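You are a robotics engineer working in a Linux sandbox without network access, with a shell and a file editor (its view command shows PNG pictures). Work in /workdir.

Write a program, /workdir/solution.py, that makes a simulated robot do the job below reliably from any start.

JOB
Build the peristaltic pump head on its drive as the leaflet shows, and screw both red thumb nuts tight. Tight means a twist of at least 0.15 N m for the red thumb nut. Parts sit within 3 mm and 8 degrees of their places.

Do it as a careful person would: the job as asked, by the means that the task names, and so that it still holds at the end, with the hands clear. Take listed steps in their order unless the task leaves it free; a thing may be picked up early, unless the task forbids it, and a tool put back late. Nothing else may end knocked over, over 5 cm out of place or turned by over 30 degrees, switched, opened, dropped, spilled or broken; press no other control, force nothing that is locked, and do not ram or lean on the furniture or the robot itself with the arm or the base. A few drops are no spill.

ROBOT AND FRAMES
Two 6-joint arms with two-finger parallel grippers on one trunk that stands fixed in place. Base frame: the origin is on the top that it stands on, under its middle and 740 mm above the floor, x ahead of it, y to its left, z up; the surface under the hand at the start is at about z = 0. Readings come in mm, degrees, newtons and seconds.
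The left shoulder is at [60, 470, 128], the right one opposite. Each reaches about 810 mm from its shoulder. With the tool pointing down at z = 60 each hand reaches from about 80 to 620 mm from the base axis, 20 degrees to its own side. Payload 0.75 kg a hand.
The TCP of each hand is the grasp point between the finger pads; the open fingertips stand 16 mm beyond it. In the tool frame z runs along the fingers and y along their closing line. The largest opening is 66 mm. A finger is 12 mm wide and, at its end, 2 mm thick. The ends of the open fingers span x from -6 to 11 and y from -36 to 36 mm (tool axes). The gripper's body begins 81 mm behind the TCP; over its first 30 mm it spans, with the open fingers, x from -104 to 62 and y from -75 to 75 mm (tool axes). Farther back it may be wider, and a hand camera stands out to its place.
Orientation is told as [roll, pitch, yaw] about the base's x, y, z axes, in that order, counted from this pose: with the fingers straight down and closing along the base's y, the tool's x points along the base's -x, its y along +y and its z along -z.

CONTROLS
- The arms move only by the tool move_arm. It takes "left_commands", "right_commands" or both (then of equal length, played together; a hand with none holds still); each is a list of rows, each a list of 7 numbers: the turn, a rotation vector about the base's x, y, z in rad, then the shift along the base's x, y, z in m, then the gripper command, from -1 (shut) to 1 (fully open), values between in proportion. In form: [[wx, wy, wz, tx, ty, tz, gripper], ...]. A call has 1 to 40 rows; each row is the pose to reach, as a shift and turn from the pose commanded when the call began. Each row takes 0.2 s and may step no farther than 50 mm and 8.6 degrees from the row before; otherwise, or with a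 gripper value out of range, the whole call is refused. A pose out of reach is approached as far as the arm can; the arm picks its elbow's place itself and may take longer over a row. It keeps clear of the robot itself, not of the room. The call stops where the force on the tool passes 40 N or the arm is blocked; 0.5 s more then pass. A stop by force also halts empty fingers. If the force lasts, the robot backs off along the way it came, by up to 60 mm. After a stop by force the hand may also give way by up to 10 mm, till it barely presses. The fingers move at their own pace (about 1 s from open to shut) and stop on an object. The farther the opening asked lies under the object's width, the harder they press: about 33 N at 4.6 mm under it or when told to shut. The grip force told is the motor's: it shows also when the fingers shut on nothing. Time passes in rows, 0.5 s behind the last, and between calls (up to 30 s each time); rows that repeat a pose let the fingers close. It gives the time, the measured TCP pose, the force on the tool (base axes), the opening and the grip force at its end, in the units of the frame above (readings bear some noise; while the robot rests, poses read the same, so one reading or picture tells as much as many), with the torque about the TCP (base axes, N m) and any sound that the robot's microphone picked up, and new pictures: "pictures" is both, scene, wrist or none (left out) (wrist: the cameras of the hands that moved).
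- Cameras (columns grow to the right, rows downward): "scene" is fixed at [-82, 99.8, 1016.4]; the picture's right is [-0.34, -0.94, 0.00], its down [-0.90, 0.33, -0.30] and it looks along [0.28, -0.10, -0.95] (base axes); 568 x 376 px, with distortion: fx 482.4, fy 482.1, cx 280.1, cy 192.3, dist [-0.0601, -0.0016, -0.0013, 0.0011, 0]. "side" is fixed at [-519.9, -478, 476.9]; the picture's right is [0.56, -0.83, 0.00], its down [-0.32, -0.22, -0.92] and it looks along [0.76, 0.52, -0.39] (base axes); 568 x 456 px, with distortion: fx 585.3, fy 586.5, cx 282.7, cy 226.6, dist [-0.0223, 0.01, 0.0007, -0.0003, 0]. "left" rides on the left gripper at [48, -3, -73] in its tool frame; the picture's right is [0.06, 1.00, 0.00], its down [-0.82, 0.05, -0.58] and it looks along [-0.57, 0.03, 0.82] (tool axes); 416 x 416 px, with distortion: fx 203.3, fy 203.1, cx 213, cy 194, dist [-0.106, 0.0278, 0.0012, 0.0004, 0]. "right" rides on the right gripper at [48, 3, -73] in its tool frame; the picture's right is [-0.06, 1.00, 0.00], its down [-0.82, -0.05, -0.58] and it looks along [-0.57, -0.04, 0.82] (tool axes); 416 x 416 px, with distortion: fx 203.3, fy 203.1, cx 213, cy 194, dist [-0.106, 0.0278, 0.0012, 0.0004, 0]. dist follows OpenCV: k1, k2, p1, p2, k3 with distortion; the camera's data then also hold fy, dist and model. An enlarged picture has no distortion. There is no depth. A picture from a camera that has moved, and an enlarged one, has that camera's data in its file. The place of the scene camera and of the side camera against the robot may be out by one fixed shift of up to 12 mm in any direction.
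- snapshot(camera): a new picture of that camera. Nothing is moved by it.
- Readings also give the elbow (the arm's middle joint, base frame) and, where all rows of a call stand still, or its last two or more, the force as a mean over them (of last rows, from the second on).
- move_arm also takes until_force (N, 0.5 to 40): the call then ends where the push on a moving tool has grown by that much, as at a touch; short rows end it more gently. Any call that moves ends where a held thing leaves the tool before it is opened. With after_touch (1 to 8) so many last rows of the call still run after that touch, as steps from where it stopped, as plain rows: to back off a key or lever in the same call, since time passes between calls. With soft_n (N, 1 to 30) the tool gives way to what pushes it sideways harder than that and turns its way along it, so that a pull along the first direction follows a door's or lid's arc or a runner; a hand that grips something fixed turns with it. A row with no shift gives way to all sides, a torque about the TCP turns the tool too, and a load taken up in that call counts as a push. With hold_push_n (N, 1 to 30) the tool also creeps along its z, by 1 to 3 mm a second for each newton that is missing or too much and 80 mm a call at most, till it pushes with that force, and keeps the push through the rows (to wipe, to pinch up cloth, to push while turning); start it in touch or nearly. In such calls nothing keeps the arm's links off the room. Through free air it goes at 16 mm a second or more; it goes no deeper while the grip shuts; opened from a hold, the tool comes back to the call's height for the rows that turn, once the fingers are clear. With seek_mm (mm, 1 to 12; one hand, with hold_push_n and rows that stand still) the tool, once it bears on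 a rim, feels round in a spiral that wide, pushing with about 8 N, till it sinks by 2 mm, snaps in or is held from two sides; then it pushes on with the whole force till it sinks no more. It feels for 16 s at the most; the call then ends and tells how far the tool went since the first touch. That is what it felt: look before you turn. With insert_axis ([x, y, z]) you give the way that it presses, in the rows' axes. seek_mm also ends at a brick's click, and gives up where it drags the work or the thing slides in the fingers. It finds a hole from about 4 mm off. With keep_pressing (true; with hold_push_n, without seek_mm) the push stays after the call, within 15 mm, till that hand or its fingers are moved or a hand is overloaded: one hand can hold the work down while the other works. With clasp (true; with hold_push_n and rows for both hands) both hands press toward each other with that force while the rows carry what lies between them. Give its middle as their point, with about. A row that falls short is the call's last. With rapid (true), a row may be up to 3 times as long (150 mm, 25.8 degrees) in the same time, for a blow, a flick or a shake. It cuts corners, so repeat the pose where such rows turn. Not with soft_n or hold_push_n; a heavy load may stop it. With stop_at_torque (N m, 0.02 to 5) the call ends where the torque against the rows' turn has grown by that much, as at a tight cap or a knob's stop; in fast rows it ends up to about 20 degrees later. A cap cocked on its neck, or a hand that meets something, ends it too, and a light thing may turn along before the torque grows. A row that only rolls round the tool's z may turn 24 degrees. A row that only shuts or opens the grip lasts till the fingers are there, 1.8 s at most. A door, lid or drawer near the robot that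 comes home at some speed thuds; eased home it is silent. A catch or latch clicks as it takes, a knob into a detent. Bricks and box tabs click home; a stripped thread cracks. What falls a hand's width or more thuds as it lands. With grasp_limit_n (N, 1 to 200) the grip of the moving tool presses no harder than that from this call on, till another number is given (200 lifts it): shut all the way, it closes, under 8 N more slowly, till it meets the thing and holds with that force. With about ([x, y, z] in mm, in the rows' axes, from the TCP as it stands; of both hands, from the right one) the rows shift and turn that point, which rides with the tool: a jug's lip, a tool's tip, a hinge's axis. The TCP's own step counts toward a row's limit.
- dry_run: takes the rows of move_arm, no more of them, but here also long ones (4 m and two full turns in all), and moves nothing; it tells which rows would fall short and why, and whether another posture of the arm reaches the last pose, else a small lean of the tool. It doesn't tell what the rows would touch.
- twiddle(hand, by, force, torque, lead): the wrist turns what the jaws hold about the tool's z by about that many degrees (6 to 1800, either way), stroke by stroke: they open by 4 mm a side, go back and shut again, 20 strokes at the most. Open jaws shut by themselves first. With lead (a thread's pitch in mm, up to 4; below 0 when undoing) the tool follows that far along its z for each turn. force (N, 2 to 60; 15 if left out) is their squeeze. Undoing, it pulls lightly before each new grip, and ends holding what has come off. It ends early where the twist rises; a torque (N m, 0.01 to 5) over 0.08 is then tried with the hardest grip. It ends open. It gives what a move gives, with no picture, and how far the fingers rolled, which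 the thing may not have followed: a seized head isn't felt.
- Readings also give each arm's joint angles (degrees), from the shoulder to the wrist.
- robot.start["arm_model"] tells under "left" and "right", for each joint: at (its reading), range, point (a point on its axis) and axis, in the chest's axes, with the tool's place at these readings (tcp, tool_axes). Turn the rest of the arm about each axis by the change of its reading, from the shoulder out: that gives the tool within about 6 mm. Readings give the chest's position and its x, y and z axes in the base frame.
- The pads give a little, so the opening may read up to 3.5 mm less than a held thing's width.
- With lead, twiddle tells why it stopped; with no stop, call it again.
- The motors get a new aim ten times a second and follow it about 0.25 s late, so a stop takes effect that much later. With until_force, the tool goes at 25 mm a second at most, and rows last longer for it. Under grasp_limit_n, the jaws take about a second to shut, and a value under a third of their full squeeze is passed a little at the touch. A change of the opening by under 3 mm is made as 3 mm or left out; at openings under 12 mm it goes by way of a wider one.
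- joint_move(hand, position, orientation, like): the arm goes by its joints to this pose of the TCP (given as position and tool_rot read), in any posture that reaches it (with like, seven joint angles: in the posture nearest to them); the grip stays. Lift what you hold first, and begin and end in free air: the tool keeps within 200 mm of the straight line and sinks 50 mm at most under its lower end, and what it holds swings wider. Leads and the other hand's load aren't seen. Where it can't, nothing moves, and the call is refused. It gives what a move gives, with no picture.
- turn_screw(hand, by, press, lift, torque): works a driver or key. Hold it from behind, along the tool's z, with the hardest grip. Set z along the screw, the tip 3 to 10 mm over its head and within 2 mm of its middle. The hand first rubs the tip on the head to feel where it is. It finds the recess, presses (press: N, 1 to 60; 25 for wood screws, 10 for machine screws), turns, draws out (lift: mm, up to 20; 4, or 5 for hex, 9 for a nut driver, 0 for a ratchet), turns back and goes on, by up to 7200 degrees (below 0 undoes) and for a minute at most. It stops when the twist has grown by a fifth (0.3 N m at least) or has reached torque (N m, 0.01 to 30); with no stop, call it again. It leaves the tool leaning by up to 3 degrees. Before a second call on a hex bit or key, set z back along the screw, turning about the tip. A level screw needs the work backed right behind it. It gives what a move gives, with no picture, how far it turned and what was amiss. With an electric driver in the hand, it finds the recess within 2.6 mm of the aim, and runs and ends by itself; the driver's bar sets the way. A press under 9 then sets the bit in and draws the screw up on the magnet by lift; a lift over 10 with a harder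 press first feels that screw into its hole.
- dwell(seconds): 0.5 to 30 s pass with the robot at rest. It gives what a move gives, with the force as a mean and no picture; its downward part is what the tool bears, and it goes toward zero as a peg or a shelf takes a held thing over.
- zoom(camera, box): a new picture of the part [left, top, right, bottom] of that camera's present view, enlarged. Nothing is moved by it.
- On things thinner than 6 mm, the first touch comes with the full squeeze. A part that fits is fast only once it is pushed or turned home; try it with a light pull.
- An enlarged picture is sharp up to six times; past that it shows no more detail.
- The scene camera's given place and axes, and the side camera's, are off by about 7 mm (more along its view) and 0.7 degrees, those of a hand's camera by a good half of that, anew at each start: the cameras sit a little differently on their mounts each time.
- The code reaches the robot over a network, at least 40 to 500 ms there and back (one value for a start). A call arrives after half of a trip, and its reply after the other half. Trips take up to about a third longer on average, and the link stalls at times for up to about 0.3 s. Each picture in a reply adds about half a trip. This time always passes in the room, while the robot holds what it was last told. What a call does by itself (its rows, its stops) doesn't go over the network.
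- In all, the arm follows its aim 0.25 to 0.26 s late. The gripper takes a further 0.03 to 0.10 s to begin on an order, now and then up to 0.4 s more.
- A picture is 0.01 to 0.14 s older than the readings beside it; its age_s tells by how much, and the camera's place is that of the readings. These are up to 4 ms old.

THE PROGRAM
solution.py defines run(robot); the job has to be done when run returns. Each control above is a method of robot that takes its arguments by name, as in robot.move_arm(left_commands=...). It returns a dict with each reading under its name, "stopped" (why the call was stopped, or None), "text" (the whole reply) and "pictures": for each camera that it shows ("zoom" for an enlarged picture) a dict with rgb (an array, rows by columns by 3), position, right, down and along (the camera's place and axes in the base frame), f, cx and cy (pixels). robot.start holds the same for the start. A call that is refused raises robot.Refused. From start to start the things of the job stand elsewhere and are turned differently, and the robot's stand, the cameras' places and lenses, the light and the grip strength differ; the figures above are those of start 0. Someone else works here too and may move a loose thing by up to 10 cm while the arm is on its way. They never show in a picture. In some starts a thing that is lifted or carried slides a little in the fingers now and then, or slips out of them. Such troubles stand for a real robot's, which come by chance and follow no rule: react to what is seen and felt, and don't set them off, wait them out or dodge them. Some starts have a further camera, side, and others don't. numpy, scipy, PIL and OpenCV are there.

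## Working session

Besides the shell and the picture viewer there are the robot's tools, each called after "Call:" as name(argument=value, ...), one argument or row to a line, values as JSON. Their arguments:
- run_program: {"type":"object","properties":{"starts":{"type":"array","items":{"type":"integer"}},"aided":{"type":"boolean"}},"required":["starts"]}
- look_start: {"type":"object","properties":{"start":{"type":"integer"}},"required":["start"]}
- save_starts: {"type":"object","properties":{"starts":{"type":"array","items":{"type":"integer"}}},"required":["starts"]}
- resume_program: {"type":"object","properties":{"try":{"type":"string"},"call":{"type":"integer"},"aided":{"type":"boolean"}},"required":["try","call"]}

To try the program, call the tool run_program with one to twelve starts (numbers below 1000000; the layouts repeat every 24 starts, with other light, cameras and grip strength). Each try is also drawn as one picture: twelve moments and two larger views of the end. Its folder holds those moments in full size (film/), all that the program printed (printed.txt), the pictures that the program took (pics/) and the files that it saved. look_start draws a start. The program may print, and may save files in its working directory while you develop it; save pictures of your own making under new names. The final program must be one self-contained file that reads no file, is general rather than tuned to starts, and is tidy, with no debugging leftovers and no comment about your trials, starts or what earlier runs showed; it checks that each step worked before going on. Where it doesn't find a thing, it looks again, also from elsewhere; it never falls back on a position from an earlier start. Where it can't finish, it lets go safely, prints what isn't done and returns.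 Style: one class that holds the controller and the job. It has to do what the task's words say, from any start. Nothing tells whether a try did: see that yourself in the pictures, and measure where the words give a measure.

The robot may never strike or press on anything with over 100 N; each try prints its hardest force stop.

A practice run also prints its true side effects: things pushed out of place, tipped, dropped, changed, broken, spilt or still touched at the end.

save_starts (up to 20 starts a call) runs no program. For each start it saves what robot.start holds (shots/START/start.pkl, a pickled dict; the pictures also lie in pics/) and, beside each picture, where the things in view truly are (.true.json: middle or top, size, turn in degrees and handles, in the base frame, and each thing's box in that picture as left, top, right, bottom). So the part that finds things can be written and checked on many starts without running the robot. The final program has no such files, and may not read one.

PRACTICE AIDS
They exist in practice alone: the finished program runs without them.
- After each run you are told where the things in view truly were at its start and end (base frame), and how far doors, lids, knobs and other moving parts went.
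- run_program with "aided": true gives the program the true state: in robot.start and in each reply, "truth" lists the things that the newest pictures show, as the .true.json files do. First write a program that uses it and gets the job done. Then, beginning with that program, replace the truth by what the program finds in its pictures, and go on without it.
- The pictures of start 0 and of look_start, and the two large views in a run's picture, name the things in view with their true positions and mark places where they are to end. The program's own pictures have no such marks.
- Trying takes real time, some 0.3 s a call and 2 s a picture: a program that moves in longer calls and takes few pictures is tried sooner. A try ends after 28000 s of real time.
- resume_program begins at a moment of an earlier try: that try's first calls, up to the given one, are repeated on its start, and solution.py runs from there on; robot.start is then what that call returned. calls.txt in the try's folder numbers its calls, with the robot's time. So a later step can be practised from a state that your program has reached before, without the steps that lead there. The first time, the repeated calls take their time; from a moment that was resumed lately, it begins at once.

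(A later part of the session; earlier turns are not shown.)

```bash
cd /workdir && cat src/0_head.py src/a_vision.py src/b_parts.py
```

```text
"""Builds the peristaltic pump head on its drive and tightens both thumb nuts."""

from types import SimpleNamespace

import cv2
import numpy as np
from scipy.ndimage import gaussian_filter1d
from scipy.spatial.transform import Rotation

UP = np.array([0.0, 0.0, 1.0])


# ---------------------------------------------------------------- frames and cameras

def frame(rot=None, pos=(0.0, 0.0, 0.0)):
    """A 4 x 4 pose from a rotation matrix and a position."""
    pose = np.eye(4)
    if rot is not None:
        pose[:3, :3] = rot
    pose[:3, 3] = pos
    return pose


def turn(vector):
    return Rotation.from_rotvec(vector).as_matrix()


def turn_of(rot):
    return Rotation.from_matrix(rot).as_rotvec()


def about_z(degrees):
    return turn([0.0, 0.0, np.radians(degrees)])


def inverse(pose):
    return frame(pose[:3, :3].T, -pose[:3, :3].T @ pose[:3, 3])


def carry(pose, points):
    return np.asarray(points, float) @ pose[:3, :3].T + pose[:3, 3]


def yaw_of(pose):
    return np.degrees(np.arctan2(pose[1, 0] - pose[0, 1], pose[0, 0] + pose[1, 1]))


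def tilt_of(pose):
    return np.degrees(np.arccos(np.clip(pose[2, 2], -1.0, 1.0)))


def wrap(angle, period=360.0):
    return (angle + period / 2) % period - period / 2


def unit(vector):
    vector = np.asarray(vector, float)
    return vector / (np.linalg.norm(vector, axis=-1, keepdims=True) + 1e-12)


def view_of(picture):
    """A picture with its lens data and its camera's pose (columns: right, down, along)."""
    axes = np.column_stack([picture["right"], picture["down"], picture["along"]])
    left, _, right = np.linalg.svd(axes)
    dist = picture.get("dist")
    return SimpleNamespace(
        rgb=np.asarray(picture["rgb"]), pose=frame(left @ right, picture["position"]),
        focal=np.array([picture["f"], picture.get("fy") or picture["f"]], float),
        centre=np.array([picture["cx"], picture["cy"]], float),
        dist=np.zeros(5) if dist is None else np.asarray(dist, float))


def project(view, points):
    """Pixels of points; those behind or far beside the camera land far outside the picture."""
    local = (np.asarray(points, float) - view.pose[:3, 3]) @ view.pose[:3, :3]
    depth = np.maximum(local[..., 2], 1e-3)
    x, y = np.clip(local[..., 0] / depth, -3, 3), np.clip(local[..., 1] / depth, -3, 3)
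    k1, k2, p1, p2, k3 = view.dist
    r2 = np.minimum(x * x + y * y, 2.5)
    radial = 1 + r2 * (k1 + r2 * (k2 + r2 * k3))
    bent = np.stack([x * radial + 2 * p1 * x * y + p2 * (r2 + 2 * x * x),
                     y * radial + p1 * (r2 + 2 * y * y) + 2 * p2 * x * y], axis=-1)
    return bent * view.focal + view.centre


def rays(view, pixels):
    """Unit directions of the sight lines through pixels."""
    matrix = np.array([[view.focal[0], 0, view.centre[0]], [0, view.focal[1], view.centre[1]], [0, 0, 1]])
    flat = cv2.undistortPoints(np.asarray(pixels, float).reshape(-1, 1, 2), matrix, view.dist).reshape(-1, 2)
    return unit(np.column_stack([flat, np.ones(len(flat))]) @ view.pose[:3, :3].T)


def on_level(view, pixels, height):
    """Where the sight lines through pixels meet a level plane."""
    ways = rays(view, pixels)
    return view.pose[:3, 3] + ways * ((height - view.pose[2, 3]) / np.minimum(ways[:, 2], -1e-3))[:, None]


def in_picture(view, pixels, margin=0.0):
    rows, columns = view.rgb.shape[:2]
    return ((pixels[..., 0] > margin) & (pixels[..., 0] < columns - 1 - margin)
            & (pixels[..., 1] > margin) & (pixels[..., 1] < rows - 1 - margin))


# ---------------------------------------------------------------- shapes
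# A shape is a set of edge samples, each with the normals of the two faces that meet there,
# plus the round walls whose outline depends on the viewpoint, and solids that hide things.
# An edge's tint is the colour direction in which the part stands out from its surroundings.

ANY, BLUE, RED, BRASS, DARK, LIGHT, GREY = range(7)
TINTS = np.array([[0, 0, 0], [0, -1, 1], [1, -1, 0], [1, 0, -1], [-0.3, -0.5, -0.2], [1, 0, 0], [2, -2, 0]], float)


def new_shape():
    return SimpleNamespace(edges=[], walls=[], solids=[], hollows=[])


def add_edge(shape, points, along, normal_a, normal_b, tint, crease):
    count = len(points)
    columns = [np.broadcast_to(np.asarray(v, float), (count, 3)) for v in (points, along, normal_a, normal_b)]
    shape.edges.append(np.column_stack(columns + [np.full(count, tint), np.full(count, float(crease))]))


def add_ring(shape, centre, before, corner, after, tint, crease=False, span=(0.0, 360.0)):
    """The circular edge at one corner (r, z) of a turned profile that has its material on the left."""
    count = int((24 if corner[0] < 6 else 56 if corner[0] < 15 else 112) * (span[1] - span[0]) / 360)
    angle = np.radians(span[0] + (np.arange(count) + 0.5) * (span[1] - span[0]) / count)
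    out = np.column_stack([np.cos(angle), np.sin(angle), np.zeros(count)])
    normals = []
    for start, end in ((before, corner), (corner, after)):
        step = unit(np.subtract(end, start))
        normals.append(out * step[1] - UP * step[0])
    add_edge(shape, out * corner[0] + [centre[0], centre[1], corner[1]], np.cross(UP, out), *normals, tint, crease)


def add_line(shape, start, end, normal_a, normal_b, tint, crease=False, pitch=2.0):
    start, end = np.asarray(start, float), np.asarray(end, float)
    count = int(max(4, round(np.linalg.norm(end - start) / pitch)))
    share = ((np.arange(count) + 0.5) / count)[:, None]
    add_edge(shape, start + share * (end - start), unit(end - start), normal_a, normal_b, tint, crease)


def add_turned(shape, centre, profile, tint, creases=(), bare=()):
    """An upright turned solid; its profile (r, z) runs from the bottom outward, up and back inward."""
    for i in range(1, len(profile) - 1):
        if i not in bare:
            add_ring(shape, centre, *profile[i - 1:i + 2], tint, i in creases)
    for (r0, z0), (r1, z1) in zip(profile, profile[1:]):
        if z1 > z0:
            shape.solids.append(("cone", centre[0], centre[1], r0, r1, z0, z1))
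            if r0 == r1 and z1 - z0 > 3:
                shape.walls.append((centre[0], centre[1], r0, z0, z1, tint))


def add_pin(shape, centre, radius, foot, top, chamfer):
    profile = [(0, foot), (radius, foot), (radius, top - chamfer), (radius - chamfer, top), (0, top)]
    add_turned(shape, centre, profile, ANY, creases=(2, 3), bare=(1,))


def add_bore(shape, centre, radius, sink, top, tint=ANY):
    """The mouth of a countersunk hole."""
    profile = [(radius + 2 * sink, top), (radius + sink, top), (radius, top - sink), (radius, top - 2 * sink)]
    add_ring(shape, centre, *profile[1:], tint, True)
    shape.hollows.append(("cone", centre[0], centre[1], radius, radius + sink, top - sink, top + 1e-3))


def inside(solids, points, grow=0.0):
    x, y, z = points[..., 0], points[..., 1], points[..., 2]
    hit = np.zeros(x.shape, bool)
    for kind, a, b, c, d, z0, z1 in solids:
        level = (z > z0 - grow) & (z < z1 + grow)
        if kind == "box":
            hit |= level & (x > a - grow) & (x < b + grow) & (y > c - grow) & (y < d + grow)
        elif kind == "cone":
            hit |= level & (np.hypot(x - a, y - b) < c + (d - c) * np.clip((z - z0) / (z1 - z0), 0, 1) + grow)
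        else:
            radius = np.hypot(x - a, y - b)
            hit |= level & (y > b) & (radius > c - grow) & (radius < d + grow)
    return hit


def outline(shape, eye):
    """Edge samples for an eye in the shape's frame: place, direction, outward normal, tint, and which count."""
    table = np.vstack(shape.edges)
    points, along, normal_a, normal_b = (table[:, i:i + 3] for i in (0, 3, 6, 9))
    sight = unit(eye - points)
    front_a, front_b = (normal_a * sight).sum(1), (normal_b * sight).sum(1)
    contour = front_a * front_b < 0
    counts = contour | ((table[:, 13] > 0) & (front_a > 0) & (front_b > 0))
    parts = [(points, along, normal_a + normal_b, np.where(contour, table[:, 12], ANY), counts)]
    for x, y, radius, z0, z1, tint in shape.walls:
        toward = eye[:2] - (x, y)
        spread = np.arccos(min(1.0, radius / (np.linalg.norm(toward) + 1e-9)))
        for angle in np.arctan2(toward[1], toward[0]) + np.array([spread, -spread]):
            out = np.array([np.cos(angle), np.sin(angle), 0.0])
            heights = np.linspace(z0, z1, 12)[1:-1]
            each = np.ones((10, 1))
            parts.append((out * radius + [x, y, 0] + heights[:, None] * UP, each * UP, each * out,
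                          np.full(10, tint), np.full(10, spread > 0.5)))
    points, along, out, tint, counts = (np.concatenate(column) for column in zip(*parts))
    return points, along, out, tint.astype(int), counts


SIGHT_STEPS = np.concatenate([np.arange(0.7, 12, 1.0), np.arange(12, 90, 2.0)])


def hidden(shape, pose, points, eye, screens):
    """Which of a shape's points are hidden by itself or by screens, (shape, pose, margin) each."""
    path = points[:, None] + unit(eye - points)[:, None] * SIGHT_STEPS[:, None]
    blocked = (inside(shape.solids, path, -0.03) & ~inside(shape.hollows, path, 0.03)).any(1)
    for other, place, margin in screens:
        blocked |= inside(other.solids, carry(inverse(place) @ pose, path), margin).any(1)
    return blocked


# ---------------------------------------------------------------- fitting shapes to pictures

def find_edges(view, pixels, normals, tints, reach):
    """Distance along each normal to the likeliest edge within reach, and that edge's strength."""
    steps = np.arange(-reach - 3, reach + 4, dtype=float)
    sideways = np.column_stack([-normals[:, 1], normals[:, 0]])
    profile = 0.0
    for shift in (-1.2, 0.0, 1.2):
        spots = (pixels[:, None] + steps[:, None] * normals[:, None] + shift * sideways[:, None]).astype(np.float32)
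        profile = profile + cv2.remap(view.rgb.astype(np.float32), spots[..., 0], spots[..., 1],
                                      cv2.INTER_LINEAR, borderMode=cv2.BORDER_REPLICATE) / 3
    slopes = []
    for values in (np.log(profile + 14.0), profile):
        rise = -gaussian_filter1d(values, 0.9, axis=1, order=1, mode="nearest")
        tinted = np.einsum("nmc,nc->nm", rise, TINTS[tints])
        slopes.append(np.where((tints == ANY)[:, None], np.sqrt((rise ** 2).mean(2)), np.maximum(tinted, 0)))
    relative, plain = slopes
    peak = np.zeros(relative.shape, bool)
    peak[:, 3:-3] = (relative[:, 3:-3] >= relative[:, 2:-4]) & (relative[:, 3:-3] > relative[:, 4:-2])
    best = np.argmax(peak * np.sqrt(relative) * np.exp(-0.5 * (steps / (reach + 0.5)) ** 2), axis=1)
    each = np.arange(len(best))
    window = np.clip(best[:, None] + np.arange(-2, 3), 0, len(steps) - 1)
    mass = plain[each[:, None], window]
    mass = np.maximum(mass - 0.4 * mass.max(1, keepdims=True), 0) + 1e-9
    return (mass * steps[window]).sum(1) / mass.sum(1), relative[each, best] * peak[each, best]


def match_edges(shape, pose, view, reach, screens=()):
    """Pair the shape's visible edge samples with edges in a picture, within reach (mm)."""
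    eye = carry(inverse(pose), view.pose[:3, 3])
    points, along, out, tints, counts = outline(shape, eye)
    index = np.flatnonzero(counts & in_picture(view, project(view, carry(pose, points)), 5))
    index = index[~hidden(shape, pose, points[index], eye, screens)]
    if len(index) < 3:
        return None
    points, along, out, tints = points[index], along[index], out[index], tints[index]
    pixels = project(view, carry(pose, points))
    tangent = unit(project(view, carry(pose, points + 0.1 * along)) - pixels)
    normals = np.column_stack([tangent[:, 1], -tangent[:, 0]])
    normals *= np.where(((project(view, carry(pose, points + 0.1 * out)) - pixels) * normals).sum(1) < 0, -1, 1)[:, None]
    scale = view.focal[0] / np.median(np.linalg.norm(points - eye, axis=1))
    reach = int(np.clip(round(reach * scale), 2, 60))
    offsets, strength = find_edges(view, pixels, normals, tints, reach)
    return SimpleNamespace(view=view, index=index, points=points, normals=normals, reach=reach, tints=tints,
                           spots=pixels + offsets[:, None] * normals,
                           weight=np.clip((strength - 0.008) / 0.03, 0, 1))


def misses(match, pose):
    return ((project(match.view, carry(pose, match.points)) - match.spots) * match.normals).sum(1)


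def nudged(pose, step):
    return frame(turn(step[3:]) @ pose[:3, :3], pose[:3, 3] + step[:3])


def fit_shape(shape, guess, views, reaches, spread, screens=()):
    """Fit a shape's pose to pictures, narrowing the search through reaches (mm).

    spread tells how well the guess is known: mm along, then degrees about, the three axes.
    The result's share is the part of the visible outline that lies on an edge in the pictures.
    """
    pose = guess.copy()
    prior = 1 / np.concatenate([spread[:3], np.radians(spread[3:])])
    probes = np.diag([0.01] * 3 + [1e-4] * 3)
    matches, firmness = [], np.diag(prior ** 2)
    for reach in reaches:
        matches = [m for m in (match_edges(shape, pose, view, reach, screens) for view in views) if m]
        if not matches:
            return SimpleNamespace(pose=guess, share=0.0, count=0, error=np.array(spread, float), matches=[])
        for narrowing in (0.6, 0.4, 0.25, 0.2):
            drift = np.concatenate([pose[:3, 3] - guess[:3, 3], turn_of(pose[:3, :3] @ guess[:3, :3].T)])
            firmness, pull = np.diag(prior ** 2), -prior ** 2 * drift
            for match in matches:
                miss = misses(match, pose)
                slope = np.column_stack([(misses(match, nudged(pose, p)) - miss) / p.sum() for p in probes])
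                width = max(0.6, narrowing * match.reach)
                weight = match.weight / (1 + (miss / (1.5 * width)) ** 2) ** 2 / (2.5 * width) ** 2
                firmness += slope.T @ (slope * weight[:, None])
                pull -= slope.T @ (weight * miss)
            pose = nudged(pose, np.linalg.solve(firmness, pull))
    good = np.concatenate([(np.abs(misses(m, pose)) < 1.3) & (m.weight > 0.25) for m in matches])
    error = np.sqrt(np.diag(np.linalg.inv(firmness))) * np.array([1, 1, 1] + [180 / np.pi] * 3)
    return SimpleNamespace(pose=pose, share=good.mean(), count=int(good.sum()), error=error, matches=matches)


# ---------------------------------------------------------------- the parts (mm)

DECK = 66.0                      # height of the drive's top
COLLAR, SHAFT_TOP, STUD_TOP = DECK + 3.2, DECK + 49.7, DECK + 36.2
STUD, DOWELS = (0.0, 64.0), ((42.0, -26.0), (-42.0, -26.0))
PINS = ((21.0, 0.0), (0.0, 21.0), (-21.0, 0.0), (0.0, -21.0))
ROTOR_DISC, ROTOR_HUB, ROTOR_PIN = 6.0, 25.7, 32.0


def add_disc(shape, radius, height, chamfer, tint):
    profile = [(0, 0), (radius - chamfer, 0), (radius, chamfer), (radius, height - chamfer),
               (radius - chamfer, height), (0, height)]
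    add_turned(shape, (0, 0), profile, tint, creases=(3,))


def rotor_shape():
    shape = new_shape()
    add_disc(shape, 29.0, ROTOR_DISC, 0.5, BLUE)
    add_turned(shape, (0, 0), [(0, ROTOR_DISC), (10.5, ROTOR_DISC), (10.5, ROTOR_HUB), (0, ROTOR_HUB)],
               ANY, creases=(2,), bare=(1,))
    shape.walls.pop()
    for quarter, pin in enumerate(PINS):
        add_pin(shape, pin, 2.5, ROTOR_DISC, ROTOR_PIN, 1.0)
        side = about_z(90 * quarter)
        add_line(shape, side @ [5.3, -4.5, ROTOR_HUB], side @ [5.3, 4.5, ROTOR_HUB], UP, -side[:, 0], ANY, True, 1.0)
    return shape


def plate_shape():
    shape = new_shape()
    add_disc(shape, 29.0, 8.0, 0.47, BLUE)
    for pin in PINS:
        add_bore(shape, pin, 2.92, 0.95, 8.0)
    add_bore(shape, (0, 0), 3.42, 0.95, 8.0)
    return shape


def roller_shape():
    shape = new_shape()
    add_disc(shape, 8.0, 19.0, 0.6, LIGHT)
    add_bore(shape, (0, 0), 2.73, 1.03, 19.0)
    return shape


def nut_shape():
    shape = new_shape()
    add_turned(shape, (0, 0), [(0, 0), (7.0, 0), (7.0, 4.5), (10.0, 4.5), (10.0, 14.0), (0, 14.0)], RED, bare=(2,))
    add_bore(shape, (0, 0), 3.35, 0.4, 14.0)
    return shape


def cassette_shape():
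    shape = new_shape()
    outer, inner, height, foot = 49.0, 35.0, 26.0, -35.9
    for level, face, profile in ((height, UP, [(outer, 0), (outer, height), (0, height)]),
                                 (0.0, -UP, [(0, 0), (outer, 0), (outer, height)])):
        on_top = level > 0
        add_line(shape, (-9, 76, level), (9, 76, level), face, (0, 1, 0), DARK, on_top)
        for side, span in ((1, (0, 74)), (-1, (106, 180))):
            add_ring(shape, (0, 0), *profile, DARK, on_top, span)
            add_line(shape, (side * outer, foot, level), (side * outer, 0, level), face, (side, 0, 0), DARK, on_top)
            add_line(shape, (side * 12, 49, level), (side * 12, 72, level), face, (side, 0, 0), DARK, on_top)
            add_line(shape, (side * 48, foot, level), (side * 37, foot, level), face, (0, -1, 0), DARK, on_top)
    add_ring(shape, (0, 0), (outer, height), (inner, height), (inner, 0), ANY, True, (0, 180))
    for side, dowel in zip((1, -1), DOWELS):
        add_line(shape, (side * inner, -30, height), (side * inner, 0, height), UP, (-side, 0, 0), ANY, True)
        add_line(shape, (side * outer, foot, 1), (side * outer, foot, 25), (0, -1, 0), (side, 0, 0), DARK)
        add_bore(shape, dowel, 2.91, 1.0, height)
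        shape.solids += [("box", *sorted((side * inner, side * outer)), foot, 0, 0, height),
                         ("box", *sorted((side * 28.5, side * inner)), foot - 14, 0, 12, 23)]
    add_bore(shape, STUD, 3.35, 1.0, height)
    shape.solids += [("arc", 0, 0, inner, outer, 0, height), ("arc", 0, 0, 28.5, inner, 12, 20),
                     ("box", -12, 12, 40, 76, 0, height)]
    return shape


def drive_shape():
    """The drive, with its origin on the table under the shaft and its y toward the stud."""
    shape = new_shape()
    for side in (1, -1):
        add_line(shape, (side * 66.1, -52, DECK), (side * 66.1, 80, DECK), UP, (side, 0, 0), ANY, True, 3.0)
        edge = 14 + side * 72.1
        add_line(shape, (-60, edge, DECK), (60, edge, DECK), UP, (0, side, 0), ANY, True, 3.0)
    add_turned(shape, (0, 0), [(0, DECK), (10.7, DECK), (10.7, COLLAR - 0.3), (10.4, COLLAR), (0, COLLAR)], BRASS)
    square, taper = DECK + 23.3, DECK + 26.2
    for quarter in range(4):
        side = about_z(90 * quarter)
        slope = side @ unit([2.9, 0, 1.8])
        add_line(shape, side @ [4.95, 4.95, COLLAR + 1], side @ [4.95, 4.95, square - 1], side[:, 0], side[:, 1], ANY, True)
        add_line(shape, side @ [4.95, -4, square], side @ [4.95, 4, square], side[:, 0], slope, ANY, True)
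        add_line(shape, side @ [4.95, -4, COLLAR], side @ [4.95, 4, COLLAR], side[:, 0], UP, ANY, True)
    shape.solids += [("box", -66, 66, -58, 86, 0, DECK), ("box", -4.95, 4.95, -4.95, 4.95, COLLAR, square),
                     ("box", -3.2, 3.2, -3.2, 3.2, square, taper)]
    add_pin(shape, (0, 0), 2.93, taper, SHAFT_TOP, 1.0)
    add_pin(shape, STUD, 2.93, DECK, STUD_TOP, 1.0)
    for dowel in DOWELS:
        add_pin(shape, dowel, 2.35, DECK, DECK + 14, 0.8)
    return shape


SHAPES = {"rotor": rotor_shape(), "plate": plate_shape(), "roller": roller_shape(), "nut": nut_shape(),
          "cassette": cassette_shape(), "drive": drive_shape()}
```

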